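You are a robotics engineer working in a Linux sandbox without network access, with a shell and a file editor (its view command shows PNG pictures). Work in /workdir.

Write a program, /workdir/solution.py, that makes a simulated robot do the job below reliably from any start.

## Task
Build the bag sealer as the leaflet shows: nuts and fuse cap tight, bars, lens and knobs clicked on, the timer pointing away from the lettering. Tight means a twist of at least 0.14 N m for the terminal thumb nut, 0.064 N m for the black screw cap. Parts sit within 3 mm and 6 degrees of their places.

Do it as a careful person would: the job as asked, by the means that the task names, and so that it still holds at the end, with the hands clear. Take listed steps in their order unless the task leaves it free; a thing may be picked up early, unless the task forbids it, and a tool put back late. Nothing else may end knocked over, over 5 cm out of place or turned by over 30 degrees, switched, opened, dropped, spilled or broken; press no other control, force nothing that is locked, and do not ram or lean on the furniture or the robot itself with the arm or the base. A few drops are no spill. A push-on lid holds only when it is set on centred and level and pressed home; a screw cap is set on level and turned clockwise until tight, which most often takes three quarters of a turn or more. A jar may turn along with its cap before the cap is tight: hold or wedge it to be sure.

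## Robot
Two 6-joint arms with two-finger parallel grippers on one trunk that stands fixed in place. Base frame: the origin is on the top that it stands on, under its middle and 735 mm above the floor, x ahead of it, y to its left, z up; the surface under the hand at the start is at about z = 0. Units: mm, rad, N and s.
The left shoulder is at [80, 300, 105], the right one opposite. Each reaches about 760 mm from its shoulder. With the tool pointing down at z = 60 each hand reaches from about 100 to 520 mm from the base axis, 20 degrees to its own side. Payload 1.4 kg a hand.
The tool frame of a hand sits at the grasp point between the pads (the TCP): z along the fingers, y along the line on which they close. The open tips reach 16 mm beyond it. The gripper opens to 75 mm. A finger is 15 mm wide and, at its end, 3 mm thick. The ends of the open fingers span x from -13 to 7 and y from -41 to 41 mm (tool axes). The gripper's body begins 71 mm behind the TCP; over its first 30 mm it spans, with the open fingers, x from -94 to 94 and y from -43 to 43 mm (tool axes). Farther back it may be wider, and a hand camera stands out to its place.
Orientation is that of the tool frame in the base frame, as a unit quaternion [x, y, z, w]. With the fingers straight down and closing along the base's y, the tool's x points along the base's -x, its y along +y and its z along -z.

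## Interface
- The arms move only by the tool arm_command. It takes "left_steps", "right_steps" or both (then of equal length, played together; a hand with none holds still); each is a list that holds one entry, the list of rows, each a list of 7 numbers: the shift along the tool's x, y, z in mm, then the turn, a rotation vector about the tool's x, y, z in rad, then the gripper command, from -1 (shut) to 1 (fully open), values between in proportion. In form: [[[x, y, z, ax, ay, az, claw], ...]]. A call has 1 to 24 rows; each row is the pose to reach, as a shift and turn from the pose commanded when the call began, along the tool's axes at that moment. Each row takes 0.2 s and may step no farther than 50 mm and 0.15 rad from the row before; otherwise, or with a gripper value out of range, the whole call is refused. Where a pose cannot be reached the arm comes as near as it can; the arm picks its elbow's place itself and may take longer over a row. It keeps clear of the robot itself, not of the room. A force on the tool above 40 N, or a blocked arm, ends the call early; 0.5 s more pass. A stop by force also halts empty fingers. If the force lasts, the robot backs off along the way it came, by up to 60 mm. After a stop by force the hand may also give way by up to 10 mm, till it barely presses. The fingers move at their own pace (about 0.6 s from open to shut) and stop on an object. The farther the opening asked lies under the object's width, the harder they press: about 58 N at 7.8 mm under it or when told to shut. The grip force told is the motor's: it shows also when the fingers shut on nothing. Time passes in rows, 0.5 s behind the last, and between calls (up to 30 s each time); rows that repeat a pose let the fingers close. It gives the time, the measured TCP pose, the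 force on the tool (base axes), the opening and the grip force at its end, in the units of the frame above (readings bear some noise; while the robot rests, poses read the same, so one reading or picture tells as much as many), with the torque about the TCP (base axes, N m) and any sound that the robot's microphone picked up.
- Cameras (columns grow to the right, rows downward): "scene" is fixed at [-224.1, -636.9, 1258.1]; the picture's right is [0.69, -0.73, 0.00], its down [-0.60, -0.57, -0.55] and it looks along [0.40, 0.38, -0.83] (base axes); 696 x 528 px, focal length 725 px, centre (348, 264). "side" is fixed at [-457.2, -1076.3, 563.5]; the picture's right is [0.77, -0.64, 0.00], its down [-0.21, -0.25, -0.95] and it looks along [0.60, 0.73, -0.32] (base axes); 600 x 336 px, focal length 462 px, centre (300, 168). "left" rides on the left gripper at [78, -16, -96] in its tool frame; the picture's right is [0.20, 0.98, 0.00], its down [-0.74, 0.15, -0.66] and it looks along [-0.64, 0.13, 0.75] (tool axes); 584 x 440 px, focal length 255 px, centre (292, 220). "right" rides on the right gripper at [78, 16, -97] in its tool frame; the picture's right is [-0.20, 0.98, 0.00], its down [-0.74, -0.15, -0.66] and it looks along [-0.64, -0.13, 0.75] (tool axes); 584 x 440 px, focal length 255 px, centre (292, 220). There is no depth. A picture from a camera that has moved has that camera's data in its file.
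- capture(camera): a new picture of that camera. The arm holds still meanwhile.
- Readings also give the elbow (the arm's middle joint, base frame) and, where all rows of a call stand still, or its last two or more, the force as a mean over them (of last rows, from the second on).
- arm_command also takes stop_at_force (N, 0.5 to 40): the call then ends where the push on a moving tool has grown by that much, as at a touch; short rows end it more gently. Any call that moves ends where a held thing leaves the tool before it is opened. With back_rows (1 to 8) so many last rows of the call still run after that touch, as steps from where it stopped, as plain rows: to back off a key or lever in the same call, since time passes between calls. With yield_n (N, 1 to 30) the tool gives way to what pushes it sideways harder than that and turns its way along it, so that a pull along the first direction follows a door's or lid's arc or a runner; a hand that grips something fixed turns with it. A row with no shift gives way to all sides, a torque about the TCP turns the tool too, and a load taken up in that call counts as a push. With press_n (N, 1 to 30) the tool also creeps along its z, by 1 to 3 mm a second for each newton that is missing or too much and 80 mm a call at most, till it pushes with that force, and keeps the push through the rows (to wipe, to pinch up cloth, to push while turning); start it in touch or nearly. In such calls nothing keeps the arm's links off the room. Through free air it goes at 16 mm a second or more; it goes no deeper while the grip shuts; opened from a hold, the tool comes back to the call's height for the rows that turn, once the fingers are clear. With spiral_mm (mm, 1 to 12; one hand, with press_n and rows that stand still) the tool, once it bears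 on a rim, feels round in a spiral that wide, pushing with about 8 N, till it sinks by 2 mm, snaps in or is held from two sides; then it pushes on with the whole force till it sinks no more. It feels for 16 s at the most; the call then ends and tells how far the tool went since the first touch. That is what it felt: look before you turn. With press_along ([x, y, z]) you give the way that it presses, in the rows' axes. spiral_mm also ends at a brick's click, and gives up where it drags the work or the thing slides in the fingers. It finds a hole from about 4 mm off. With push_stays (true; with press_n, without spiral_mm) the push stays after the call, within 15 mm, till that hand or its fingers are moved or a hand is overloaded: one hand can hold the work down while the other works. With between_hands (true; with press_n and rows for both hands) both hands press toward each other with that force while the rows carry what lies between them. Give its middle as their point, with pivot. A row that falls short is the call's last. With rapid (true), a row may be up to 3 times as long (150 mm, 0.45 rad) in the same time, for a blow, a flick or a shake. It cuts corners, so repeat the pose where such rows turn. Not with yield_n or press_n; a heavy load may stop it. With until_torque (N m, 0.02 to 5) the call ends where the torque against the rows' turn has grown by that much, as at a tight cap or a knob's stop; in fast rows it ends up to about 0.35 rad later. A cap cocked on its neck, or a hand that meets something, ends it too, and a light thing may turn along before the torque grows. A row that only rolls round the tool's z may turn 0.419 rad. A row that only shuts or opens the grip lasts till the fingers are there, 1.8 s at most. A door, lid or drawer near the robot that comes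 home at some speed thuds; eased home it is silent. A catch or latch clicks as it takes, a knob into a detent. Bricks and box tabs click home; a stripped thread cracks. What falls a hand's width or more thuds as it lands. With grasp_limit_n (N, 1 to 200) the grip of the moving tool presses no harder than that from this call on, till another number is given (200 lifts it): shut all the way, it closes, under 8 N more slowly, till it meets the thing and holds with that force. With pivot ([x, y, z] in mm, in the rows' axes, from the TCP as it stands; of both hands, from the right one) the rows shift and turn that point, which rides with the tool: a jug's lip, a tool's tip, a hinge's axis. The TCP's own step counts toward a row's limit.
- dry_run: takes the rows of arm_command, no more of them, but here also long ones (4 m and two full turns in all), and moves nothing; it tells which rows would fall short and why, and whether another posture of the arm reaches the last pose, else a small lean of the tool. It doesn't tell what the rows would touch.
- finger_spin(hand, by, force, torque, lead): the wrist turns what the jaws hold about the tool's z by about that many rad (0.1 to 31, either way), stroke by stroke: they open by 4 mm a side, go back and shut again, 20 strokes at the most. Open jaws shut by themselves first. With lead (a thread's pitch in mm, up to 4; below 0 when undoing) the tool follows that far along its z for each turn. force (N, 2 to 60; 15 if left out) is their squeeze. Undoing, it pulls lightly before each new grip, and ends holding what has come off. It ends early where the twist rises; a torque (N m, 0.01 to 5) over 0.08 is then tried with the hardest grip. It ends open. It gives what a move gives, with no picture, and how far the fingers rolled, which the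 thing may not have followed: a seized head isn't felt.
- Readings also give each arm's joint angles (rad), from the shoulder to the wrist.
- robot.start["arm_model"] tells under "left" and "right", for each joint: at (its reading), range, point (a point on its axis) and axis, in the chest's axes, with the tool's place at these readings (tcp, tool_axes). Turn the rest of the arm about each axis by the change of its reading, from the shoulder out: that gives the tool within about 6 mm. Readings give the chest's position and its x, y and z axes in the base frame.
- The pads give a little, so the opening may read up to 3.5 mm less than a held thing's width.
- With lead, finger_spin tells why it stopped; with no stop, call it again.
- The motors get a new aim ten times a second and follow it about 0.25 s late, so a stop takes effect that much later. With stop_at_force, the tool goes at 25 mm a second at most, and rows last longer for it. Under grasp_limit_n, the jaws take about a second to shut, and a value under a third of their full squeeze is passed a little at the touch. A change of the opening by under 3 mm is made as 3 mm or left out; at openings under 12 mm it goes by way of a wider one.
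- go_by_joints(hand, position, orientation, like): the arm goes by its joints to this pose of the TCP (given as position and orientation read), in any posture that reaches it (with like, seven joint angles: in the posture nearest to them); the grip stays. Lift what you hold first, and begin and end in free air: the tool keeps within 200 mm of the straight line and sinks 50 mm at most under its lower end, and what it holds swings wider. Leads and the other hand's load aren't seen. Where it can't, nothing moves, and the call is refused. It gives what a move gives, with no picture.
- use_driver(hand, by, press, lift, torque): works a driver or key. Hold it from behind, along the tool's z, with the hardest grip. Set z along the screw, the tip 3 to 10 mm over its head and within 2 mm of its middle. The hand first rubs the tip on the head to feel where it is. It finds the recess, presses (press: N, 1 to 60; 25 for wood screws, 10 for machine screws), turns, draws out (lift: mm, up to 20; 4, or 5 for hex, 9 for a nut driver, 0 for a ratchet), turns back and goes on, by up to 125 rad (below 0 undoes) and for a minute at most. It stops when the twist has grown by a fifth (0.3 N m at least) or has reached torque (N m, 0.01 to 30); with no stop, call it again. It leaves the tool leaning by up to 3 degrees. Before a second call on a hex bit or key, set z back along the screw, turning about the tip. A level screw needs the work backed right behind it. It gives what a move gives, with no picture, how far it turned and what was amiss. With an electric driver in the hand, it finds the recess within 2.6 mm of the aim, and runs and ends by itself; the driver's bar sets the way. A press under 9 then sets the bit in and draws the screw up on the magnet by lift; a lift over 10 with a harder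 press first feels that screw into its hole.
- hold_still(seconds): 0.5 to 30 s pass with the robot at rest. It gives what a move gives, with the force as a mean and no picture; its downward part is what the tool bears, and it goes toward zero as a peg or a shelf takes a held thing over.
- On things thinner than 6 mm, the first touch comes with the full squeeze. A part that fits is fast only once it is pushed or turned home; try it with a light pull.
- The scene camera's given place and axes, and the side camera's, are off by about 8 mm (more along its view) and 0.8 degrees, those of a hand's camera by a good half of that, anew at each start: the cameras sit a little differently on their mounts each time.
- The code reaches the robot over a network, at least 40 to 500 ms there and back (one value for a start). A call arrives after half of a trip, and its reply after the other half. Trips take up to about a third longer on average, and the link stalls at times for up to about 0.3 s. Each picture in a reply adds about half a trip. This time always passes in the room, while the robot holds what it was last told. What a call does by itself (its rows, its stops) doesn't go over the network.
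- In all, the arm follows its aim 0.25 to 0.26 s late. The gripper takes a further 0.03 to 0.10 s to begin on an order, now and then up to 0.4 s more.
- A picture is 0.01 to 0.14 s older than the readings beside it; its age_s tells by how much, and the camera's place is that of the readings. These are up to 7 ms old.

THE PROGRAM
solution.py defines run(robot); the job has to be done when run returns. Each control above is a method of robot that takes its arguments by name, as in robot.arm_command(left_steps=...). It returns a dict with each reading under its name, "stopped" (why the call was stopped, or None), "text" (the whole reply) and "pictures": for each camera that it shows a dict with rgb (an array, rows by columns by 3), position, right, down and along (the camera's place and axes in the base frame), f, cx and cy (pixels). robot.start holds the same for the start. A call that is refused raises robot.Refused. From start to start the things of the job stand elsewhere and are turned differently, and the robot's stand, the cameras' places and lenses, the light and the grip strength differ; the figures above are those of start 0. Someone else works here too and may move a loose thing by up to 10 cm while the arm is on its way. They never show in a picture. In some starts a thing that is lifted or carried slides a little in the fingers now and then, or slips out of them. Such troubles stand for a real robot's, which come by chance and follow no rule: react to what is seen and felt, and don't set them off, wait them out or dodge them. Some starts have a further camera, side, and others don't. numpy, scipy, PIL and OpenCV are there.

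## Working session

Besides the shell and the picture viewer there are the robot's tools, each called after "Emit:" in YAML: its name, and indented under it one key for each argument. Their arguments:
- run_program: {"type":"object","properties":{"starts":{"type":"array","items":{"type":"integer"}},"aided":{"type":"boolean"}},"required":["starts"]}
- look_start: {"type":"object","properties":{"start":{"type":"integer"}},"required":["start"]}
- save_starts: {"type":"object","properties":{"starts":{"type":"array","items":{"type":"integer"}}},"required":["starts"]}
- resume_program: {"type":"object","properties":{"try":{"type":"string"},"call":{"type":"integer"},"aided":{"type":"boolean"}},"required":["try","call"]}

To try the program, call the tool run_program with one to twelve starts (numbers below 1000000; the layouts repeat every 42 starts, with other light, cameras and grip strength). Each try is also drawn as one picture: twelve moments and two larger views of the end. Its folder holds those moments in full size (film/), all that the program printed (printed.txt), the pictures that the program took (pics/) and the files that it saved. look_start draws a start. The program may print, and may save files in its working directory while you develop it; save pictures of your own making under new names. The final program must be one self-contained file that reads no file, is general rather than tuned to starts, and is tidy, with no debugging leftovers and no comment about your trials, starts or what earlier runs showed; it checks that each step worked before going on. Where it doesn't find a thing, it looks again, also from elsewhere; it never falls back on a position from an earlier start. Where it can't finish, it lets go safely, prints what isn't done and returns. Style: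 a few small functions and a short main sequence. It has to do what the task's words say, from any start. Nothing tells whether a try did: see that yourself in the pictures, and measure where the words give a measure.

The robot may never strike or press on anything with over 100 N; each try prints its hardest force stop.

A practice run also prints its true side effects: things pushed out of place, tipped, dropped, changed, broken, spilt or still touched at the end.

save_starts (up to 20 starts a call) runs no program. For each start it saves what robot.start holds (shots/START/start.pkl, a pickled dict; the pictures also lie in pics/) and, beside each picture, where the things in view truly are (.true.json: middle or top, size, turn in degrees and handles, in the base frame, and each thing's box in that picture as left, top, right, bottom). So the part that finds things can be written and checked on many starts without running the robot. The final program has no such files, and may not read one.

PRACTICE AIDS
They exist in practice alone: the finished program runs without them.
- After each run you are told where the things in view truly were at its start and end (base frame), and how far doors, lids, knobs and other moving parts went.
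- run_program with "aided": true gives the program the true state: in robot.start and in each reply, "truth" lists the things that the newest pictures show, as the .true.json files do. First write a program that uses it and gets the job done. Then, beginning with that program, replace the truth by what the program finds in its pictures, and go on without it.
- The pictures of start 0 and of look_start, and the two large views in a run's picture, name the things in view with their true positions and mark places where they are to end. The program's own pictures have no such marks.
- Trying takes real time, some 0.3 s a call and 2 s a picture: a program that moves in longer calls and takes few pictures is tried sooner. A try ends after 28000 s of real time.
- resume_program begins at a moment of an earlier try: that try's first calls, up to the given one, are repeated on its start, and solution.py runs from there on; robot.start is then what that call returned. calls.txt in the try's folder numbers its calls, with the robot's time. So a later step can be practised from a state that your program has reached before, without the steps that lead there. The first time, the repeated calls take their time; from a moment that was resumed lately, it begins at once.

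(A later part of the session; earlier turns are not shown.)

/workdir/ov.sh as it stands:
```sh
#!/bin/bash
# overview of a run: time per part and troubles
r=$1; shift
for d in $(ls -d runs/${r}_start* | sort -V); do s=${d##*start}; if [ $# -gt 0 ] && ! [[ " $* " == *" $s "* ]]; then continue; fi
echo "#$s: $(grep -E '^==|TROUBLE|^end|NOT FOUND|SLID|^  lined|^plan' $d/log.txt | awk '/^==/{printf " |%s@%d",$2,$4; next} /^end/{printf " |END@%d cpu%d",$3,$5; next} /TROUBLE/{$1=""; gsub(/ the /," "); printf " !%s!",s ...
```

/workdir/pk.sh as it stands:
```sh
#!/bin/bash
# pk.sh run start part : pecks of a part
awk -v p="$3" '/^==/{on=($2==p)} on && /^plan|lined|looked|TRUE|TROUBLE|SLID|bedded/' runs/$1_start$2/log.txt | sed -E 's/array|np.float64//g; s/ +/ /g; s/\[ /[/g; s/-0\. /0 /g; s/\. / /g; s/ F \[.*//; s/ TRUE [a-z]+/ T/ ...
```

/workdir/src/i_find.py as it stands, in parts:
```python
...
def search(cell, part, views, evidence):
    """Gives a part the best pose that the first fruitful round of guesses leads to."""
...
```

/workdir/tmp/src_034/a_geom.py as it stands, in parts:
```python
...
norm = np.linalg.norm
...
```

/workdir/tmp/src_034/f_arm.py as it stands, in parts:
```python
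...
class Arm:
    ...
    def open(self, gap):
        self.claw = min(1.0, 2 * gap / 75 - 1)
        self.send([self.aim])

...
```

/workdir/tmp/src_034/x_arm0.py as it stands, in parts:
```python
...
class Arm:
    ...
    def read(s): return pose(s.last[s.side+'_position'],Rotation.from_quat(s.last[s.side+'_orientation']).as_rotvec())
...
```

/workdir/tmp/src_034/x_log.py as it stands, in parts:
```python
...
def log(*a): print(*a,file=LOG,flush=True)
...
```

```bash
cd /workdir; ./ov.sh 034; ./pk.sh 034 30 insulator 220
```

```text
#30:  |insulator@0 l ! insulator is not where it was! l..~.~.~...~. ! insulator does not go in! l ! fingers did not shut on insulator alone! l r. |strip@1332 l. |nut@1448 l. |nut@1789 l. |cover@2128 l. |bar@2179 r. |bar@2305 r r. |spring@2409 l. |fuse@2485 r. |timer@2547 r. |lens@2604 r. |cap@2671 r r l l r. |lever@3065 l. |pin@3139 r. |knob@3214 r. |END@3298 cpu465
#31:  |insulator@0 l. |strip@181 l. |nut@243 l. |nut@535 l. ! nut does not come tight! |cover@1164 l.. |bar@1259 r. |bar@1319 r.. |spring@1493 l. |fuse@1547 l. |timer@1606 r l. |lens@1742 r. |cap@1843 r l. |lever@2067 l~~. |pin@2144 r ! pin does not come over its place! r l l. |knob@2618 r. |END@2688 cpu441
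#32:  |insulator@0 l. |strip@195 l. |nut@287 l. |nut@561 l. |cover@878 l. |bar@997 r. |bar@1108 r. |spring@1204 l. |fuse@1270 r. |timer@1308 r. |lens@1382 r. |cap@1449 r l. |lever@1707 l. r. |pin@1962 r. |knob@2129 r. |END@2202 cpu267
#33:  |insulator@0 ?nut l. |strip@248 l. |nut@302 l. |nut@616 ?nut ! nut is not to be seen! ?timer l. |cover@1275 l.. |bar@1405 r. |bar@1465 r. |spring@1528 l. |fuse@1600 r. |timer@1653 r. |lens@1859 r. |cap@1936 r. |lever@2229 l. |pin@2345 r. |knob@2481 r. |END@2558 cpu384
#34:  |insulator@0 l. |strip@197 l. |nut@264 l. |nut@542 l. |cover@868 l.. |bar@981 r. |bar@1069 r l. |spring@1181 l. |fuse@1228 r. |timer@1311 r. |lens@1383 r. |cap@1448 r r l. |lever@1742 l~... ! lever does not go in! l. r. |pin@2280 r l. |knob@2448 r. |END@2524 cpu420
#35:  |insulator@0 l. |strip@213 l. |nut@297 l. |nut@582 l. |cover@893 l. |bar@962 r. |bar@1062 r. |spring@1115 l.. |fuse@1206 r. |timer@1271 r. |lens@1329 r. |cap@1378 r r~. |lever@1648 l. |pin@1712 l. |knob@1834 r. |END@1908 cpu350
#36:  |insulator@0 ?nut l. |strip@205 l. |nut@277 l. |nut@578 ?nut ! nut is not to be seen! ?nut ! nut is not to be seen! ?nut ! nut is not to be seen! ?nut ! nut is not to be seen! ?nut ! nut is not to be seen! ?nut ! nut is not to be seen! ?nut ! nut is not to be seen! ?nut ! nut is not to be seen! ?nut ! nut is not to be seen! ?nut ! nut is not to be seen! |END@1945 cpu897
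#37:  |insulator@0 l. |strip@233 l. |nut@333 l. |nut@674 l. |cover@1013 l. |bar@1099 r. |bar@1185 r. |spring@1296 l. |fuse@1388 r. |timer@1468 r. |lens@1549 r... ! lens does not go in! r. |cap@2087 r r l. |lever@2483 l. |pin@2646 r. |knob@2789 r. |END@2889 cpu393
#38:  |insulator@0 ?nut ?cap l~.. |strip@278 l ! fingers did not get round strip! ?nut ?cap l. |nut@548 l. |nut@831 r r ! nut is not where it was! ?nut ! nut is not to be seen! l. |cover@1638 l. |bar@1709 r. |bar@1793 r. |spring@1880 l. |fuse@1943 r. |timer@2014 r. |lens@2089 r. |cap@2169 r. |lever@2333 r. |pin@2431 r. |knob@2554 r. |END@2641 cpu454
#39:  |insulator@0 l. |strip@202 l. |nut@293 l. |nut@618 l ! left arm was stopped: stopped in row 6 (lef! l. |cover@1153 l.. |bar@1286 r. |bar@1403 r. |spring@1456 l. |fuse@1531 r. |timer@1594 r. |lens@1690 r. |cap@1750 r l l. |lever@2085 l. |pin@2207 r. |knob@2364 r. |END@2455 cpu330
#40:  |insulator@0 l~~. |strip@245 l. |nut@310 l. |nut@618 l r. |cover@946 l. |bar@1030 r. |bar@1100 r. |spring@1202 l. |fuse@1257 r.~ |timer@1310 r. |lens@1361 r. |cap@1413 r r l.. |lever@1731 r. |pin@1826 r r. l~. ! pin does not go in! l. r r. |knob@2592 r. |END@2669 cpu380
#41:  |insulator@0 l. |strip@251 l. |nut@344 l. |nut@653 l. |cover@1022 l. |bar@1085 r. |bar@1152 r. |spring@1273 l. |fuse@1365 r.~ |timer@1431 r. |lens@1538 r r l. |cap@1761 r r. |lever@2058 l. |pin@2155 r ! pin does not come over its place! r. |knob@2743 r. |END@2848 cpu361

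plan insulator left [0 0 10.5] tilt -15.0 inset 11 |
TROUBLE the insulator is not where it was |
plan insulator left [0 0 10.5] tilt -30.0 inset 11 |
 lined [0.5 -0.1 10.5] tilt 0.9 yaw -0.2 | looked [-0.2 -0.5 4.1] tilt 0.6 yaw -0.2 | T [-2.7, 0 , 4.9], 2, 1.0 |
 lined [0.6 0 12 ] tilt 2.0 yaw -0.1 | looked [2.1 -1.5 4 ] tilt 0.9 yaw 0.8 | T [-0.8, -1.2, 4.9], 2, 2.0 | SLID 0.44 [-1.4 0 0.3 0.8 -0.3 0.4] |
 lined [0.5 0.1 9.7] tilt 0.5 yaw 0.1 | SLID 0.53 [3 -0.2 -2.4 -0.8 2.1 -1.1] | looked [-4.1 -1.3 5.3] tilt 1.9 yaw 1.3 | T [-2.7, 0 , 4.9], 2, 1.0 |
 lined [0.1 0.3 11.8] tilt 0.8 yaw 0.1 | looked [3.7 1.2 7.9] tilt 1.5 yaw 0.2 | T [0.6, 1.6, 7.9], 2, 2.0 | SLID 0.44 [-2.8 0.2 2.6 1 -1.7 0.3] |
 lined [0.6 -0.3 12.1] tilt 0.8 yaw 0.0 | looked [4.1 0.6 6.8] tilt 1.9 yaw 1.3 | T [0.4, 0.6, 7.9], 2, 3.0 |
 lined [0.3 -0.1 12.5] tilt 1.2 yaw 0.0 | looked [4.1 2 7.6] tilt 1.2 yaw 0.5 | T [0.7, 2.6, 7.9], 2, 1.0 |
 lined [0.2 -0.1 9.7] tilt 0.4 yaw -0.3 | SLID 0.54 [2.7 -0.2 -2.5 -0.9 1.3 -0.3] | looked [-4.4 -1.3 5.1] tilt 2.2 yaw 1.2 | T [-3.8, -0.8, 4.9], 2, 1.0 |
 lined [0.1 0.5 11 ] tilt 1.2 yaw 0.1 | looked [-1 1.2 9.2] tilt 1.7 yaw -2.0 | T [-3.4, 2.1, 7.9], 2, 2.0 |
TROUBLE the insulator does not go in |
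plan insulator left [0 0 10.5] tilt -15.0 inset 11 |
TROUBLE the fingers did not shut on the insulator alone |
plan insulator left [0 0 10.5] tilt 0.0 inset 11 | T [-95.6, 78.7, -62.1], 0, -5.0 |
plan insulator right [0 0 10.5] tilt 0.0 inset 11 |
 lined [0.5 -0.8 12.1] tilt 1.5 yaw -0.0 | looked [-0.3 0 -0.6] tilt 0.2 yaw -0.2 | T [-0.6, 0.7, 0 ], 0, 0.0 | T [-0.6, 0.7, 0 ], 0, 0.0 | T [-0.6, 0.7, 0 ], 0, 0.0 |
```

```bash
cd /workdir; awk '/^plan insulator left.*-30/{on=1} on{print} /does not go in/{exit}' runs/034_start30/log.txt | sed -E 's/array|np.float64//g; s/ +/ /g; s/\[ /[/g' | cut -c1-190 | sed -n 1,90p
```

```text
plan insulator left take 2.1 on 2.7 direct 4.8 spots 0 contact [0. 0. 10.5] tilt -30.0 inset 11
 dry False every row is in reach
 dry False every row is in reach
 dry False every row is in reach
 see h40 [77.] [0.5 -0.5 0.6 -0.2 -0.3 0.3] miss [17.7 -0.4 35.6 0.2 -1.1 -0.1]
 settled 2 0.5 [-0.9 -0.7]
 see h14 [77.4 77.2] [3.5 0.7 -1.5 -0.4 -1.4 -0.2] miss [6. 1.3 16.3 0.4 -1.4 0.2]
 settled 3 1.0 [-1.3 -1.5]
 see h0 [77.3 76.4 75. ] [1.4 0.1 -0.1 -0.5 -0.7 0.1] miss [1.7 -1.5 -1.1 0.3 0.9 -0.5]
 gap 13.3 width 14 39.7
 measure 0.65 [-1.3 0.2 0.7 1. -0.9 0.3]
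 locate 0.64 [-0.1 0.1 -0.7 -0.2 0.1 -0. ]
 measure 0.64 [-1.4 0. 0.3 0.4 -1.2 0.6]
 locate 0.67 [0.6 0. -0.6 0. -0. 0.1]
 measure 0.41 [-1.3 0.1 -1.1 2.2 -1.7 1.1]
 miss [3.3 -1.9 -0.9 3.3 0.5 -0.7] tilt 1.7 t 321.0
 UNSETTLED 2.0 [1.8 2.7] extra [[0, 2, 0, 2, 2, 0], [0, 0, 0, 0, 8, 2], [0, 0, 0, -4, 5, -4], [0, -4, -1, 8, -4, -7]]
 locate 0.67 [-0.7 -0.3 0.1 -0.1 -0. -0.1]
 measure 0.60 [-1.3 0.1 0.3 0.3 -1.1 0.5]
 miss [0.1 2.4 2.3 -0.1 -0.8 4.1] tilt 1.7 t 338.4
 UNSETTLED 1.0 [-1.3 -1.5] extra [[1, -1, -1, 5, 6, 0], [0, 0, 0, -3, 2, 0], [-8, 0, 0, -2, 1, -2], [-5, -8, -1, 0, -3, -1]]
 locate 0.67 [0.3 0.8 -0.3 0. -0. 0.1]
 measure 0.55 [-1.3 0. 0.2 0.5 -1.1 0.2]
 miss [3.2 1.4 -0.6 3. 1. 1.1] tilt 0.9 t 355.8
 settled 5 0.4 [-1.1 -1.3]
 locate 0.65 [0.1 -1.3 0.1 0. 0.1 0. ]
 measure 0.57 [-1.1 -0. 0. 0.5 -1. 0.2]
 miss [0.3 1. -1.2 0.3 1.1 -1. ] tilt 0.4 t 364.2
 UNSETTLED 2.1 [1.6 2.6] extra [[0, 0, 0, 3, 6, 0], [0, -1, 0, 0, 0, 0], [-10, -4, 0, -9, 5, 0], [-5, -8, -1, -8, -5, -5]]
 locate 0.66 [0.2 0.5 -0.1 0. -0.1 -0.1]
 measure 0.55 [-1.2 -0.1 -0.1 0.6 -1.2 0.1]
 miss [-0.1 -0.4 1.3 -0.1 -0.7 1.1] tilt 0.1 t 381.6
 settled 3 0.3 [1.2 0.7]
 lined [0.5 -0.1 10.5] tilt 0.9 yaw -0.2 F [1.2 0.7 -0.4] gap 13.3
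 entered [0. 0.1 4.9] tilt 0.5 yaw 0.0 F [-2. -0.2 2.2] gap 13.3
 slid [0.7 -1.4 5.1] tilt 0.3 yaw -0.1 F [3.5 1.1 5.5] gap 13.3
 wiggled [-0. -0.3 4.7] tilt 0.2 yaw -0.2 F [-0.4 -1.5 3.2] gap 13.3
 slid [-0.1 0.4 5.2] tilt 0.4 yaw 0.3 F [2.3 0.8 5.2] gap 13.3
 wiggled [0.1 -1.2 4.7] tilt 0.2 yaw -0.2 F [1.3 0.7 3.2] gap 13.3
 slid [0.1 -1.1 4.8] tilt 0.4 yaw 0.1 F [2.6 1.3 5.5] gap 13.3
 locate 0.65 [0.3 0.6 0.5 -0. 0.1 0.1]
 measure 0.55 [-1. -0. -0. 0.8 -0.7 0.3]
 looked [-0.2 -0.5 4.1] tilt 0.6 yaw -0.2 F [2.6 1.3 5.5] gap 13.3
 TRUE insulator (([-2.7, 0. , 4.9]), 2, (1.0))
 locate 0.65 [-0.1 0.4 -0.9 0. -0.1 -0.3]
 measure 0.58 [-1.2 0.1 0.2 0.5 -0.8 0.2]
 miss [2.3 1.3 1.3 2. 1.1 4.1] tilt 1.4 t 404.3
 UNSETTLED 1.6 [1.4 1.5] extra [[0, 3, 3, 0, 0, 0], [0, 0, -1, -5, 2, 0], [-10, -4, 0, -11, -3, -9], [-5, -12, -9, -8, -5, -9]]
 locate 0.67 [0.2 0.1 0.4 -0.1 0. -0. ]
 measure 0.43 [-1.4 0.2 -0.9 2.1 -1.3 1.1]
 miss [0.9 -2.6 1.1 1. 0.5 0.8] tilt 1.1 t 421.8
 UNSETTLED 1.4 [1.4 0.5] extra [[0, 0, 0, 1, 3, 0], [0, 0, 0, 0, 2, 1], [-10, -4, 0, -4, 2, -4], [-5, -12, -9, -12, -6, -7]]
 locate 0.65 [-0.3 -0.5 -0. 0.2 -0.1 0.2]
 measure 0.56 [-1.4 0. -0. 0.4 -1.1 0.6]
 miss [-0.6 1. 1.7 -0.5 -1.7 1.1] tilt 0.7 t 439.1
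 UNSETTLED 1.5 [0.4 -0.9] extra [[0, 0, 11, 0, 7, 3], [0, 0, 0, -1, 0, 0], [-6, -4, 0, -7, 1, -3], [-5, -8, -9, -16, -3, -1]]
 locate 0.66 [0.1 -1.1 0.3 -0.2 0.2 -0.1]
 measure 0.55 [-1.4 -0. 0.2 0.8 -0.9 0.1]
 miss [-0.8 0.3 1.2 -0.8 -0. 1. ] tilt 0.5 t 456.4
 UNSETTLED 1.0 [0.4 0.2] extra [[0, 0, 0, 0, 3, 0], [0, 0, 0, 0, -1, 0], [-6, -8, 0, -7, 1, -8], [-5, -12, -9, -14, -8, -11]]
 locate 0.65 [0.2 1.5 -0.5 0.2 -0.1 0. ]
 measure 0.46 [-1.4 0.2 -0.4 1.7 -1.1 0.9]
 miss [0.3 -2. -0.1 0.4 0.2 -0.5] tilt 1.1 t 473.8
 settled 3 0.2 [0. -1.3]
 lined [0.6 0. 12. ] tilt 2.0 yaw -0.1 F [-0.3 -0.1 -1. ] gap 13.3
 entered [0.7 -2.5 5. ] tilt 1.8 yaw -0.4 F [-4.2 -1.4 0.8] gap 13.3
 slid [1.1 -2.6 5.6] tilt 0.7 yaw -0.1 F [-0. -0.8 3.9] gap 13.3
 wiggled [0.7 -1.4 5.2] tilt 0.5 yaw -0.2 F [0.7 -0.4 3.9] gap 13.3
 slid [1.1 -2.6 5.6] tilt 0.6 yaw -0.4 F [1.2 1.3 4. ] gap 13.3
 wiggled [0.6 -1.8 5.2] tilt 0.5 yaw -0.4 F [1.6 -0. 4.8] gap 13.3
 slid [1.1 -2.8 5.4] tilt 0.5 yaw -0.4 F [1.7 1.5 4.8] gap 13.3
 locate 0.66 [0.4 0.6 0.6 -0.1 -0.1 -0.2]
 measure 0.61 [-1.3 0.1 0.4 0.3 -0.3 0.6]
 looked [2.1 -1.5 4. ] tilt 0.9 yaw 0.8 F [1.7 1.5 4.8] gap 13.3
 TRUE insulator (([-0.8, -1.2, 4.9]), 2, (2.0))
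 locate 0.67 [-0.9 -1.6 0.1 0.1 0. 0.4]
 measure 0.59 [-1.5 0.1 0.3 0.6 -0.5 0.5]
 miss [0.1 2.5 -1.7 -0.1 0.6 1.1] tilt 1.5 t 496.8
 settled 5 0.2 [-1.8 1.5]
 locate 0.66 [0.4 0.5 -0.2 -0.2 -0. -0.1]
 measure 0.43 [-1.7 0.1 -1.7 1.6 -1.4 0.7]
 miss [1.3 -1. -2.4 1.2 0.2 -1.2] tilt 0.5 t 505.5
 UNSETTLED 1.4 [-0.1 -0.3] extra [[0, 0, 2, -3, 2, 0], [0, 0, -4, -4, 3, 2], [-7, -11, 0, -6, -5, -8], [-5, -15, -9, -10, -5, -11]]
 locate 0.65 [-0.2 -0.2 -0.1 0.1 0.1 -0.1]
 measure 0.59 [-1.4 0. 0.2 0.6 -0.4 0.4]
 miss [-0.2 0.6 0.8 -0.4 -1.2 3.3] tilt 1.6 t 523.1
 settled 6 0.3 [1.3 1.4]
 locate 0.66 [0.5 0.5 -0.1 0.1 0. -0. ]
 measure 0.38 [-1.4 0.2 -1.3 2.8 -1. 1.6]
 SLID 0.44 [-1.4 0. 0.3 0.8 -0.3 0.4]
```

```bash
cd /workdir; f(){ sed -E 's/array|np.float64//g; s/ +/ /g; s/\[ /[/g' | cut -c1-${1:-170}; }; awk '/^== nut/{n++} n==2 && /^stroke|stroke|inspect|TRUE|TROUBLE|^==/' runs/034_start31/log.txt | grep -v '>>' | f 150 | awk '/stroke False/{k++; if(k%6!=1) next} {print}' | head -40; echo; grep -n -B22 'does not come over' runs/034_start31/log.txt | f; 
```

```text
== nut t 535.3 cpu 134
 TRUE nut (([0.9, -1.2, 5.6]), 0, (72.0))
 TRUE nut (([0.9, -1.2, 5.6]), 0, (72.0))
 inspect 0.63 0.62 [-0.8 -0.1 5.7 0.4 0.7 0.1] [-0.8 0.1 5.6 1.5 1.7 0. ]
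 TRUE nut (([0.9, -1.2, 5.6]), 0, (72.0))
stroke right 180.0 lean 0
 stroke False gap 19.4 50.1 torque [-0.28, 0.04, 0.08] F [3.5, 5.4, 4.8] lag [-6.8 -11.1 16.9 -0.9 -3.3 37.6] t 608.4
 stroke False gap 19.8 49.8 torque [0.16, -0.09, 0.1] F [2.3, 3.4, 3.6] lag [-6.6 -19.9 25.1 -8.5 -2.1 43.6] t 703.8
 stroke True gap 19.4 50.1 torque [-0.12, 0.03, 0.4] F [4.2, 5.2, 4.1] lag [-6.8 -15.9 19.2 3.4 -3.3 67.7] t 808.8
 stroke True gap 19.4 50.0 torque [0.08, 0.05, 0.28] F [3.8, 5.7, 2.9] lag [-8.6 -20.6 25.4 -2. -4.6 65.9] t 823.3
 stroke False gap 19.4 50.6 torque [0.08, 0.03, 0.22] F [4.5, 4.5, 3.5] lag [-8.7 -23.6 25.3 -3.6 -5.6 61.7] t 837.8
 stroke False gap 19.8 50.0 torque [-0.02, -0.05, 0.22] F [3.0, 5.0, 3.6] lag [-10. -20.9 22.8 -2.3 -4.2 66.4] t 933.3
 inspect 0.64 0.63 [0.2 0.1 -0.2 0.7 -1.3 0.1] [0.9 0.4 0.3 1.6 -3.7 1.3]
 TRUE nut (([0.7, 1.4, 0.6]), 0, (23.0))
TROUBLE the nut does not come tight
stroke right 180.0 lean 0
 stroke True gap 19.8 49.8 torque [-0.04, -0.06, 0.31] F [3.3, 4.8, 3.1] lag [-10.9 -18.4 20.2 0. -6.1 71.4] t 1131.7
 stroke True gap 19.8 50.7 torque [0.03, -0.05, 0.31] F [3.5, 5.3, 3.1] lag [-11.2 -18.9 18.4 0.4 -7.7 57.2] t 1146.3
 stroke True gap 19.8 49.7 torque [0.01, -0.02, 0.32] F [3.4, 4.4, 3.0] lag [-10.8 -18.3 18.8 1.2 -5.7 69.6] t 1160.8
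 inspect 0.60 0.60 [0.2 -0.1 -0.1 -0.5 0.6 0. ] [0.1 -0.1 -0.5 -1.4 1.5 1.4]
 TRUE nut (([0.7, 1.4, 0.6]), 0, (18.0))
== cover t 1164.0 cpu 173
 TRUE cover (([-2. , 0.5, 4. ]), 4, (-180.0))
 TRUE cover (([-0.1, 1. , 0. ]), 0, (-179.0))
 TRUE cover (([-0.1, 1. , 0. ]), 0, (-180.0))
 inspect 0.67 0.67 [-0.4 0.7 0.2 1.5 0.4 0.2] [-0.5 0.6 0.4 1.7 0.5 0.3]
 TRUE cover (([-0.1, 1. , 0. ]), 0, (-180.0))
== bar t 1259.4 cpu 181
 TRUE bar (([0.1, 0.9, 2.7]), 2, (1.0))
 TRUE bar (([0.1, 0.9, 0.7]), 0, (1.0))
== bar t 1319.3 cpu 187
 TRUE bar (([-0.2, 1.1, 18.7]), 0, (1.0))
 TRUE bar (([0. , 0.2, 5.7]), 1, (1.0))
 TRUE bar (([0. , 0.2, 0.7]), 0, (1.0))
== spring t 1493.5 cpu 199
 TRUE spring (([0.5, -0.9, 0.5]), 0, (151.0))
 TRUE spring (([0.5, -0.9, 0.5]), 0, (152.0))
 inspect 0.74 0.74 [-0.5 -0.1 -0.1 0.2 -0.6 0.1] [-1.2 -0.2 0.4 0.1 -0.2 0.2]
 TRUE spring (([0.5, -0.9, 0.5]), 0, (152.0))
== fuse t 1547.8 cpu 205

797- locate 0.56 0.57 [1.2 -0. -1.8 -0. 0.2 -0.2]
798- measure 0.71 [0.8 0.1 -0.6 -0.3 -0.1 0.6]
799- locate 0.53 0.51 [1.4 -0.8 -0.3 -0.2 -0.4 0.3]
800- measure 0.65 [0.2 -0.1 0.1 -0.2 0.2 0.9]
801- miss [-2.8 -2.8 -3. ] tilt 0.5 t 2211.2
802- UNSETTLED 3.6 [1.3] extra [[0, -9, 5, -11, 3, -1], [0, 3, -16, 3, 0, 0], [-1, -15, -1, -9, -4, -14], [0, 21, 21, -19, -13, -17]]
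803- locate 0.57 0.58 [-1.5 0.2 0.6 -0. -0. 0.1]
804- measure 0.67 [0.1 -0.1 0.3 -0.2 0.9 0.9]
805- miss [2. -1. -0.9] tilt 0.8 t 2229.3
806- UNSETTLED 3.7 [0.3] extra [[0, -2, 3, -2, 4, -2], [0, -1, -4, 0, 4, 0], [-1, -15, -5, -5, -12, -14], [0, 17, 21, -23, -9, -14]]
807- locate 0.54 0.52 [-0.9 -0.2 -0.5 0.2 0.2 -0.2]
808- measure 0.70 [0.1 -0.1 0.3 -0.2 0.8 0.9]
809- miss [1.8 1.3 -1. ] tilt 0.4 t 2247.0
810- UNSETTLED 2.6 [-4.9] extra [[0, 1, 16, -4, 0, 0], [0, 5, -4, -1, 1, 0], [-2, -23, -5, -1, -12, -14], [0, 17, 21, -15, -9, -14]]
811- locate 0.54 0.54 [0.7 0.2 0.4 -0.1 -0.1 0.2]
812- measure 0.71 [0. -0.1 0.4 -0.2 0.9 0.9]
813- miss [1.9 2.7 0.4] tilt 0.5 t 2265.1
814- UNSETTLED 2.8 [0.3] extra [[0, 0, 0, 6, 3, 0], [0, 0, -4, -6, 2, 0], [-2, -23, -5, -7, -12, -12], [3, 17, 21, -15, -9, -14]]
815- locate 0.49 0.48 [0.3 -0.1 -0. -0.1 -0.1 -0.1]
816- measure 0.67 [0.3 -0. -0. -0.1 0.9 0.9]
817- miss [1.1 0. 7.3] tilt 2.1 t 2282.8
818- UNSETTLED 0.7 [2.2] extra [[0, 0, 0, 0, 1, 0], [0, 0, -4, 0, 3, 0], [-2, -23, -5, -7, -12, -12], [3, 17, 21, -23, -9, -11]]
819:TROUBLE the pin does not come over its place
```

```bash
cd /workdir; f(){ sed -E 's/array|np.float64//g; s/ +/ /g; s/\[ /[/g' | cut -c1-${1:-170}; }; grep -B34 'does not come over' runs/034_start41/log.txt | f; cat tmp/o1.txt
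```

```text
== pin t 2155.5 cpu 280
plan pin right take 4.3 on 3.7 direct 8.0 spots 137 contact [0 0 11] tilt 67.5 inset 13
 dry False every row is in reach
 dry False every row is in reach
 dry False every row is in reach
 see h40 [73.9] [1. 0.7 -0.7 -1.7 -0.2 -0. ] miss [10.4 8.4 36.6 -4. -1.8 3.4]
 settled 2 1.1 [-1.4]
 see h14 [73.4 70.1] [0.9 2.3 -0.8 -1.9 -0.2 -0.1] miss [5.5 0.6 14.5 -0. 0.1 0.5]
 UNSETTLED 1.5 [-3.3] extra [[0, 0, 0, 25, 0, 3], [0, 2, 10, 0, 2, 0], [2, -14, -8, -18, -4, -2], [13, 25, 25, -14, 16, 1]]
 see h0 [73.6 70.4 72.1] [1.8 0.5 -0.5 -2.2 0. 0.1] miss [1.7 -2.5 1.7 0.4 0.5 0.1]
 gap 16.5 width 17.4 53.7
 measure 0.74 [0.2 0.1 -0.2 0.1 0.2 0.2]
 locate 0.65 [-0.7 -0.1 -1.3 0.1 0.1 0.1]
 measure 0.57 [0.6 0. -0.3 0.1 -1.2 0.1]
 locate 0.68 [0.8 0.7 -0.8 -0.3 0.3 -0. ]
 measure 0.70 [-0. -0. 0.3 0.1 -0.5 0.1]
 miss [5.5 2.4 -4.2] tilt 1.5 t 2259.3
 UNSETTLED 1.1 [-0.2] extra [[0, 0, -3, 1, -1, 0], [0, 0, -1, 0, 4, 1], [2, -14, -8, -17, -4, -2], [13, 25, 21, -22, 12, -3]]
 locate 0.67 [0.4 0. -0. 0.3 -0.2 -0.2]
 measure 0.68 [0.2 -0. -0. 0.3 -1.4 0.3]
 miss [-0.8 1.4 -4.2] tilt 0.2 t 2281.1
 UNSETTLED 3.3 [4.2] extra [[1, 1, 0, 1, 1, 1], [0, 0, -4, 0, 8, 0], [-2, -14, -12, -14, -8, 1], [9, 13, 21, -26, 8, -3]]
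 locate 0.66 [-0.2 0.2 0.4 -0. -0. 0.1]
 measure 0.69 [0.3 -0. -0.1 0.3 -0.9 0.4]
 miss [3.4 1.4 -0.3] tilt 0.7 t 2302.8
 UNSETTLED 0.7 [1.5] extra [[0, 0, 1, -1, -3, 0], [0, 0, 3, 0, 4, 0], [-2, -14, -12, -7, -10, -3], [9, 13, 17, -17, 0, -3]]
 locate 0.66 [-0.3 -0.5 0.3 0.1 0.2 0.2]
 measure 0.63 [0.1 -0. 0.2 -0. -1.2 -0. ]
 miss [0.3 -0.9 2.8] tilt 0.6 t 2324.3
 UNSETTLED 3.0 [-1.3] extra [[2, -4, -2, 0, 2, 0], [0, 1, -4, 0, 1, 2], [-6, -14, -10, -6, -10, -3], [2, 5, 13, -19, 0, -5]]
 locate 0.66 [0.6 -0. -0.1 -0. -0.1 -0.2]
 measure 0.71 [-0.1 -0. 0.3 0.3 -0.9 0.4]
 miss [0. 1.6 -11.8] tilt 3.2 t 2346.1
 UNSETTLED 0.8 [0.5] extra [[0, 0, 0, -2, 2, 0], [0, 0, 0, -3, 6, 0], [-6, -14, -10, -7, -10, -5], [2, 5, 9, -20, 0, -2]]
TROUBLE the pin does not come over its place
034:36 51s  | nut3
034:33 51s  | 
```

```bash
cd /workdir; ls runs/034_start41 | grep -v pkl | head; awk '{t=$2+0} 1' runs/034_start41/calls.txt | grep -E ' 23(2[4-9]|3[0-9]|4[0-7])\.[0-9]' | cut -c1-200 | head -30; sed -n 1,3p runs/034_start41/calls.txt | cut -c1-200
```

```text
calls.txt
creep.txt
film
film.png
log.txt
pics
printed.txt
solution.py
1132 2324.3 s go_by_joints
1133 2324.8 s capture
1134 2327.2 s arm_command
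1135 2329.1 s arm_command
1136 2331.1 s arm_command
1137 2333.0 s arm_command
1138 2335.0 s arm_command
1139 2336.9 s arm_command
1140 2338.9 s arm_command
1141 2341.1 s arm_command
1142 2343.0 s arm_command
1143 2345.0 s arm_command
1144 2346.1 s go_by_joints
1145 2346.6 s capture
1 1.1 s go_by_joints
2 3.1 s arm_command
3 4.2 s go_by_joints
```

```bash
cd /workdir; python3 - <<'E'
import re,glob,numpy as np
rows=[]
for d in sorted(glob.glob('runs/034_start*')):
    L=open(d+'/log.txt').read().split('\n'); part=''
    for i,l in enumerate(L):
        if l.startswith('=='): part=l.split()[1]
        if 'UNSETTLED' in l or ' settled' in l:
            un='UNSETTLED' in l
            m=re.search(r'(UNSETTLED|settled \d+) ([\d.]+) \[([^\]]*)\]',l); z=np.mean([float(x) for x in m[3].split()])
            nxt=[k for k in L[i+1:i+6] if k.startswith('  miss')]
            loc=[k for k in L[i+1:i+3] if 'locate' in k]
            if nxt and loc:
                v=np.array([float(x) for x in re.search(r'\[([^\]]*)\]',nxt[0])[1].split()]).reshape(-1,3)
                rows.append((d[-2:],part,un,float(m[2]),z,np.linalg.norm(v[:,:2],axis=1).max(),v[:,2].mean()))
for un in (True,False):
    R=[r for r in rows if r[2]==un]; dz=np.array([abs(r[6]-r[4]) for r in R]); print(un,len(R),'dz pct',np.percentile(dz,[50,75,90,97,100]).round(1),'next across',np.percentile([r[5] for r in R],[50,75,90,97,100]).round(1))
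from collections import Counter
print(Counter((r[1]) for r in rows if r[2]), Counter(r[1] for r in rows if not r[2]))
print(Counter((r[0]) for r in rows if r[2]))
print([r for r in rows if r[2] and abs(r[6]-r[4])>3])
E
```

```text
True 128 dz pct [ 0.5  1.   2.4  7.4 13.4] next across [1.1 1.6 2.5 3.3 6.6]
False 321 dz pct [0.3 0.5 0.8 1.5 3.4] next across [ 0.6  1.   1.4  2.2 29.4]
Counter({'insulator': 26, 'bar': 22, 'pin': 19, 'lever': 17, 'strip': 8, 'nut': 8, 'lens': 6, 'cover': 6, 'spring': 4, 'timer': 4, 'cap': 4, 'fuse': 2, 'knob': 2}) Counter({'lever': 37, 'insulator': 34, 'nut': 31, 'pin': 30, 'bar': 28, 'strip': 27, 'lens': 27, 'knob': 24, 'spring': 21, 'cover': 20, 'fuse': 16, 'cap': 14, 'timer': 12})
Counter({'30': 28, '32': 13, '37': 12, '39': 12, '40': 12, '31': 10, '38': 10, '34': 9, '35': 8, '33': 7, '41': 7})
[('31', 'pin', True, 2.6, np.float64(-4.9), np.float64(3.3015148038438356), np.float64(0.4)), ('31', 'pin', True, 2.8, np.float64(0.3), np.float64(1.1), np.float64(7.3)), ('32', 'cap', True, 0.2, np.float64(3.6), np.float64(0.3), np.float64(-0.2)), ('32', 'lever', True, 1.5, np.float64(10.05), np.float64(0.8602325267042626), np.float64(-3.3)), ('32', 'lever', True, 1.3, np.float64(7.5), np.float64(1.4422205101855958), np.float64(12.95)), ('32', 'lever', True, 1.0, np.float64(7.7), np.float64(0.31622776601683794), np.float64(-1.2999999999999998)), ('40', 'insulator', True, 1.9, np.float64(1.7999999999999998), np.float64(3.9812058474788765), np.float64(-11.0)), ('40', 'pin', True, 1.7, np.float64(3.9), np.float64(0.6403124237432849), np.float64(-0.6)), ('41', 'pin', True, 1.1, np.float64(-0.2), np.float64(1.6124515496597098), np.float64(-4.2)), ('41', 'pin', True, 3.3, np.float64(4.2), np.float64(3.676955262170047), np.float64(-0.3)), ('41', 'pin',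 True, 3.0, np.float64(-1.3), np.float64(1.6), np.float64(-11.8))]
```

```bash
cd /workdir; python3 - <<'E'
import re,glob,numpy as np
np.set_printoptions(linewidth=200,suppress=True,precision=0)
A=[]
for d in sorted(glob.glob('runs/034_start*')):
    for l in open(d+'/log.txt'):
        if 'UNSETTLED' in l: A.append(eval(l.split('extra')[1]))
A=np.array(A); print(A.shape)
for k,n in enumerate(['big neg','big pos','small neg','small pos']):
    print(n); print(np.percentile(A[:,k],[10,50,90],axis=0))
E
grep -c settled runs/034_start3[0-9]/log.txt | tr '\n' ' '; cat runs/034_start*/log.txt | awk '/ settled/{c[$2]++} /UNSETTLED/{c["U"]++} END{for(k in c) printf "%s:%d ",k,c[k]}'
```

```text
(145, 4, 6)
big neg
[[ 0. -1.  0. -2.  0.  0.]
 [ 0.  0.  0.  0.  2.  0.]
 [ 2.  2.  3. 24.  7.  2.]]
big pos
[[ 0. -1. -4. -3.  0.  0.]
 [ 0.  0.  0.  0.  0.  0.]
 [ 0.  2.  5.  2.  6.  2.]]
small neg
[[ -8. -20.  -8. -14. -10. -14.]
 [ -1. -11.  -3.  -6.  -3.  -9.]
 [  3.  -1.   0.   2.   9.  -1.]]
small pos
[[ -5. -16. -22. -23. -11. -14.]
 [ -1.  -4.  -4. -13.  -5.  -9.]
 [  4.  25.  21.  -7.   2.  -3.]]
runs/034_start30/log.txt:119 runs/034_start31/log.txt:105 runs/034_start32/log.txt:99 runs/034_start33/log.txt:96 runs/034_start34/log.txt:112 runs/034_start35/log.txt:90 runs/034_start36/log.txt:33 runs/034_start37/log.txt:107 runs/034_start38/log.txt:105 runs/034_start39/log.txt:105 U:145 0:226 1:415 2:199 3:116 4:74 5:54 6:29 7:31 8:14 9:24 
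```

```bash
cd /workdir; ./pk.sh 034 37 lens 200; ./pk.sh 034 34 lever 260;  ./pk.sh 034 40 pin 200
```

```text
plan lens right [0 0 9] tilt -7.5 inset 11 |
 lined [0.5 0.2 14 ] tilt 1.1 | looked [1.2 -0.2 2.9] tilt 0.5 | T [0.5, -0.5, 4.9], 2, 100.0 |
 lined [0.3 0.2 12.8] tilt 0.7 | looked [2.8 -0.1 -0.3] tilt 0.9 | T [0.5, -0.5, 2.9], 1, 100.0 |
 lined [0.3 0 15.1] tilt 0.6 | looked [1.5 -0.3 0.8] tilt 0.1 | T [0.5, -0.5, 3.9], 2, 99.0 |
TROUBLE the lens does not go in |
plan lens right [0 0 9] tilt 7.5 inset 11 |
 lined [-0.3 0.8 13.5] tilt 1.0 | looked [0.4 -0.1 1.7] tilt 0.1 | T [0.5, -0.5, 1.9], 4, 22.0 | T [0.3, 0.4, -0.1], 0, 18.0 |

plan lever left [60 0 3.5] tilt -7.5 inset 11 | SLID 0.70 [0.1 -0.1 0.3 -0.3 0.3 0 ] |
 lined [-0.4 -0.5 28.2] tilt 1.9 yaw -0.3 | looked [-4.6 -0.9 15.4] tilt 1.6 yaw -0.0 | T [-7.3, -1 , 12.2], 9, 0.0 | T [0.3, -1.1, 1.2], 10, 0.0 | T [-0.6, -0.7, 2.2], 11, 0.0 | T [1.5, 1.6, 1.2], 9, 1.0 | T [0.2, 1.1, 1.2], 10, 1.0 | bedded [-0.4 -0.1 3.9] t
 lined [0.5 -0.1 29.2] tilt 1.0 yaw -0.1 | looked [-4 -0.6 14.7] tilt 2.0 yaw 0.1 | T [-6 , -0.5, 10.2], 8, 0.0 | T [0.3, -1.1, 0.2], 10, 0.0 | T [0.3, -1.1, 1.2], 10, 0.0 | T [1.1, 0.7, 0.2], 9, 1.0 | T [1.1, 0.7, 0.2], 9, 1.0 | bedded [0.3 -0.3 4.3] tilt 2.7
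 lined [-0.1 0.1 29.4] tilt 1.4 yaw -0.0 | looked [-4.8 -0.6 14.7] tilt 1.7 yaw 0.2 | T [-6.9, -0.1, 10.2], 8, 1.0 | T [0.7, -0.2, 1.2], 10, 0.0 | T [-0.2, 0.2, 2.2], 10, 1.0 | T [1.5, 1.6, 0.2], 9, 1.0 | T [1.5, 1.6, 1.2], 9, 1.0 | bedded [0.4 -0.1 4.5] tilt 
TROUBLE the lever does not go in |
plan lever left [60 0 3.5] tilt -22.5 inset 11 |
 lined [-0.6 -0.2 29.2] tilt 1.4 yaw -0.3 | looked [-4.7 -0.8 12.3] tilt 1.4 yaw 0.1 | T [-6 , -0.5, 8.2], 9, 1.0 | T [0.3, -1.1, 1.2], 10, 0.0 | T [-0.6, -0.7, 4.2], 11, 0.0 | T [1.1, 0.7, 1.2], 10, 1.0 | T [0.7, -0.2, 1.2], 10, 1.0 | bedded [0.7 -0.3 1.1] ti
plan lever right [60 0 3.5] tilt -37.5 inset 7 |
 lined [1.5 -0.4 29.8] tilt 0.8 yaw -0.1 | looked [-0.9 -0.5 4.4] tilt 1.3 yaw 0.2 | T [-2.5, 0.1, 7.2], 11, 1.0 | T [-0.2, 0.2, 1.2], 9, 1.0 | T [-0.2, 0.2, 1.2], 10, 1.0 | T [0.7, -0.2, 0.2], 9, 1.0 | T [-0.2, 0.2, 0.2], 9, 1.0 | bedded [0.6 -0.7 1.1] tilt 0

plan pin right [0 0 11] tilt 105.0 inset 11 | T [428., 4., -77.], 1, 64.0 |
plan pin right [0 0 11] tilt -67.5 inset 11 |
 lined [-0.6 -1.9 49.4] tilt 0.6 | looked [2.1 -0.6 9.5] tilt 1.6 | T [-0.1, -9.9, 0 ], 3, 0.0 | T [-0.1, -9.9, 0 ], 3, 0.0 | T [-0.1, -9.9, 0 ], 3, 0.0 |
plan pin left [0 0 11] tilt 60.0 inset 11 | SLID 0.53 [-1.5 0.1 5.4 -0.1 23.5 0 ] |
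 lined [-0.3 -4.8 49.8] tilt 1.4 | looked [6.9 -6.7 -1.3] tilt 1.8 | T [5.6, -5.5, 19 ], 24, -1.0 |
TROUBLE the pin does not go in |
plan lever left [60 0 3.5] tilt -7.5 inset 7 |
 lined [-0.4 -0.6 29.1] tilt 0.8 yaw -0.2 | looked [-4.6 0.3 14.8] tilt 1.3 yaw 0.3 | T [-8.9, 1.5, 11.2], 7, 1.0 | T [-1.7, 0 , 0.2], 9, 0.0 | T [-1.7, -1 , 1.2], 10, 0.0 | T [0.3, 0.2, 0.2], 9, 0.0 
plan pin right [0 0 -12] tilt 135.0 inset 11 | T [452.7, -6.3, -77 ], 45, -119.0 |
plan pin right [0 0 11] tilt -82.5 inset 11 |
 lined [1.2 -2.5 51.7] tilt 0.6 | looked [0.4 -0.1 0.4] tilt 1.0 | T [-0.8, 0.1, 0 ], 30, 1.0 | T [-0.8, -0.9, 0 ], 30, -1.0 | T [-0.8, -0.9, 0 ], 30, -1.0 |
```

```bash
cd /workdir; f(){ sed -E 's/array|np.float64//g; s/ +/ /g; s/\[ /[/g' | cut -c1-${1:-200}; }; grep -B12 'did not get round' runs/034_start38/log.txt | f; echo; grep -B12 'was stopped' runs/034_start39/log.txt | f 260; echo; grep -B26 'nut is not where it was' runs/034_start38/log.txt | f
```

```text
 inspect 0.66 0.66 [-0.2 -0.2 -0.1 0.2 0.1 0.2] [-0.1 0.1 -0.3 0.9 0.1 0.2]
 TRUE insulator (([-0. , -0.2, -0. ]), 0, (-180.0))
== strip t 278.9 cpu 117
plan strip left take 1.9 on 2.8 direct 4.8 spots 0 contact [0. 0. 0.8] tilt -22.5 inset 11
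 dry False every row is in reach
 dry False every row is in reach
 dry False every row is in reach
 see h40 [54.7] [1.8 1.1 1.5 0. -0. 0.3] miss [12.3 1.5 37. -0.2 -0.1 -0.2]
 settled 2 0.8 [-0.3 -0.6]
 see h14 [54.2 43.4] [-2.2 -0.5 6. 0.2 1.3 0.7] miss [7.3 -1. 7.6 -0.8 1.8 -0.3]
 settled 1 0.1 [-0.3 -0.5]
 see h0 [55.9 43.3 43.5] [2.1 1.1 0.3 -0. -0.5 -0. ] miss [-1.4 1.7 7.2 0.2 -1.6 0.4]
TROUBLE the fingers did not get round the strip

== nut t 618.7 cpu 122
plan nut left take 2.1 on 1.6 direct 3.8 spots 0 contact [0 0 10] tilt -30.0 inset 11
 dry False every row is in reach
 dry False every row is in reach
 dry False every row is in reach
 see h40 [66.] [-0.9 1.8 0.6 0.5 -0.8 0. ] miss [-0.3 -1.2 39.9 -0.6 -1.1 0.2]
 settled 0 1.0 [0.1]
 see h14 [66.6 65.8] [-1.3 1.1 0.5 -0.7 0.4 -0. ] miss [-0. -2.4 13.7 1.2 0.7 -0. ]
 UNSETTLED 2.8 [-5.1] extra [[-4, 0, 0, 25, -3, 0], [1, 25, 25, 0, 2, 0], [-2, -4, -4, -5, -2, -16], [4, 0, -4, -12, 25, -6]]
 see h0 [65.7 65.8 65.7] [-1.9 0.5 0.8 -0.5 0.6 -0.1] miss [-1.9 -2.8 4.5 0.1 -0.3 0.1]
 gap 19.8 width 20.7 55.1
 >> stopped in row 6 (left hand): the held thing left the tool; the commanded pose is now the measured one []
TROUBLE the left arm was stopped: stopped in row 6 (left hand): the held thing left the tool; the commanded pose is now the measured one

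 down timer True 0.9 0.7 0.73 0.72
 bore lens [-0. -40.4]
 down lens False 34.1 1.5 0.63 0.49
 bore cap [-0. -11.2]
 down cap True 0.3 0.2 0.78 0.78
 down lever True 0.7 0.1 0.76 0.76
 down pin True 0.9 0.7 0.72 0.72
 down knob True 0.1 1.7 0.69 0.70
RES nut [228. -432. 16.4] [-89. -397. -72.6] tilt 90/0 True
RES cover [461.6 277.2 15.6] [10.6 -11.8 -0.4] tilt 0/0 True
RES bar [423.7 -340.6 21.1] [-7.3 -12.6 0.1] tilt 0/0 True
RES bar [375.9 -340.2 21.1] [-7.1 -11.2 0.1] tilt 0/0 True
RES spring [169.5 268. 20. ] [9.5 -3. -1. ] tilt 0/0 True
RES fuse [255.5 -309.3 22. ] [-6.5 -8.3 -0. ] tilt 0/0 True
RES timer [310.8 -298. 15.1] [-6.2 -10. 0.1] tilt 0/0 True
RES lens [320.6 358.5 18.3] [81.6 783.5 4.3] tilt 56/0 False
RES cap [255.1 -364.6 20.9] [-7.9 -8.6 -0.1] tilt 0/0 True
RES lever [449.1 -42.9 30.3] [2.1 -12.9 -0.7] tilt 0/0 True
RES pin [303.6 -396.9 14.8] [-9.4 -8.9 -0.2] tilt 90/0 True
RES knob [388.5 -459.5 23. ] [-10.5 -11.5 -0. ] tilt 0/0 True
plan nut right take 7.3 on 3.6 direct 10.9 spots 181 contact [0 0 10] tilt 52.5 inset 11
 dry True right hand would fall short: row 16 (row 16: the arm would meet the robot's body; short by 7.0 mm and 0.0 rad; no clear posture reaches the last pose 
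plan nut right take 1.3 on 10.6 direct 17.5 spots 181 contact [0 0 10] tilt 112.5 inset 11
 dry False every row is in reach
 dry False every row is in reach
 see h40 [0.3] [-0. -0.1 0. -0. -0. 0. ] miss [-15.4 -2.3 37.5 0.5 -0.1 0.2]
TROUBLE the nut is not where it was
```

```bash
cd /workdir; f(){ sed -E 's/array|np.float64//g; s/ +/ /g; s/\[ /[/g' | cut -c1-${1:-200}; }; awk '/^== lens/{on=1} /^== cap/{on=0} on && /lined|entered|slid|wiggled|push|relaxed|>>|looked|measure.*\]$/' runs/034_start37/log.txt | grep -v measure | f 120 | head -64
```

```text
 lined [0.5 0.2 14. ] tilt 1.1 F [0.4 -0.1 -0. ] gap 14.9
 entered [-0.1 0.3 6.2] tilt 0.8 F [-0.7 -1.6 1.8] gap 14.9
 slid [2. -0.2 2.9] tilt 0.6 F [2.1 0.1 0.8] gap 14.9
 looked [1.2 -0.2 2.9] tilt 0.5 F [2.1 0.1 0.8] gap 14.9
 push 10 [1.4 0.6 -1.9] tilt 0.8 F [1.9 -0.3 9. ] gap 14.9
 push 14 [0.6 0.1 -2.8] tilt 1.0 F [1.6 -1.1 14.9] gap 14.9
 push 18 [0.4 0.6 -3.2] tilt 1.1 F [1.9 0.4 20.2] gap 14.9
 push 22 [0.2 0.5 -4. ] tilt 1.2 F [-3.4 -1.1 19.6] gap 14.9
 push 26 [-1.3 0.5 -5.8] tilt 1.5 F [-0.2 -0.5 24.4] gap 14.9
 push 30 [-2.2 0.6 -9.7] tilt 1.9 F [1.1 -0.5 28.8] gap 14.9
 push 34 [-2.2 1. -11.1] tilt 2.0 F [0.5 -0.3 33.1] gap 14.9
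 lined [0.3 0.2 12.8] tilt 0.7 F [0.1 0.2 0.2] gap 14.9
 entered [-0.5 -0.4 5. ] tilt 0.7 F [-1.9 0.3 0.7] gap 14.9
 slid [1.2 0.2 -0.2] tilt 0.1 F [1.7 0. 0.4] gap 14.9
 looked [2.8 -0.1 -0.3] tilt 0.9 F [1.7 0. 0.4] gap 14.9
 push 10 [2.3 0.9 -2.1] tilt 0.7 F [1.6 -0.6 9.3] gap 14.9
 push 14 [2.3 0.5 -2.8] tilt 0.6 F [0.5 -0.6 12.4] gap 14.9
 push 18 [2.3 0.1 -3.6] tilt 0.5 F [-2.7 -0.7 15.9] gap 14.9
 push 22 [2.1 0.6 -4.2] tilt 0.5 F [-3.1 -1. 20.4] gap 14.9
 push 26 [1.3 0.8 -5.3] tilt 0.4 F [-1.7 0.2 25.4] gap 14.9
 push 30 [-0.2 0.8 -10.3] tilt 0.7 F [-3.4 -1.1 26.6] gap 14.9
 push 34 [-0.4 1.1 -11.3] tilt 0.7 F [-1.2 0.3 33. ] gap 14.9
 lined [0.3 -0. 15.1] tilt 0.6 F [2.7 -0. 1.1] gap 14.9
 entered [-0.5 0.9 7.3] tilt 0.6 F [-2.6 -0.3 0.7] gap 14.9
 slid [2.1 0. 1.3] tilt 0.3 F [0.5 0.7 -0. ] gap 14.9
 looked [1.5 -0.3 0.8] tilt 0.1 F [0.5 0.7 -0. ] gap 14.9
 push 10 [1.3 0.1 -2.1] tilt 0.3 F [1.8 -0.8 8.9] gap 14.9
 push 14 [0.9 -0.1 -3.2] tilt 0.4 F [-0.4 0. 14. ] gap 14.9
 push 18 [0.8 1.2 -3.6] tilt 0.5 F [1.9 -0.1 17.9] gap 14.9
 push 22 [0.7 -0. -4.2] tilt 0.4 F [1.5 0.7 21.6] gap 14.9
 push 26 [-1. 1. -6.2] tilt 0.8 F [-1.2 -0.9 25.4] gap 14.9
 push 30 [-1.7 0.4 -10.5] tilt 1.3 F [-1.7 1.2 27.8] gap 14.9
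 push 34 [-1.7 0.8 -11.3] tilt 1.3 F [-0.9 0.6 33. ] gap 14.9
 lined [-0.3 0.8 13.5] tilt 1.0 F [-0.1 0.4 0.3] gap 14.7
 entered [-0. 0. 6.6] tilt 0.6 F [-0.4 -0.2 1.3] gap 14.7
 slid [-0.1 -0.6 1.8] tilt 0.5 F [0.1 2.3 0.6] gap 14.7
 looked [0.4 -0.1 1.7] tilt 0.1 F [0.1 2.3 0.6] gap 14.7
 push 10 [0.7 -0.5 0.3] tilt 0.3 F [-0.5 1.3 7.9] gap 14.7
 push 14 [0.4 -0.8 -0.7] tilt 0.4 F [-0.1 2. 14. ] gap 14.7
 >> heard: snap ['heard', 'stops so far']
 push 18 [-0.2 -1.5 -2. ] tilt 0.7 F [1. 0.1 17.1] gap 14.7
 push 22 [0.3 -2. -3.1] tilt 0.8 F [1.3 0.7 19.9] gap 14.7
 relaxed [0.6 -0.3 -0.2] tilt 0.2 F [0.2 -0.6 1.5] gap 14.7
```

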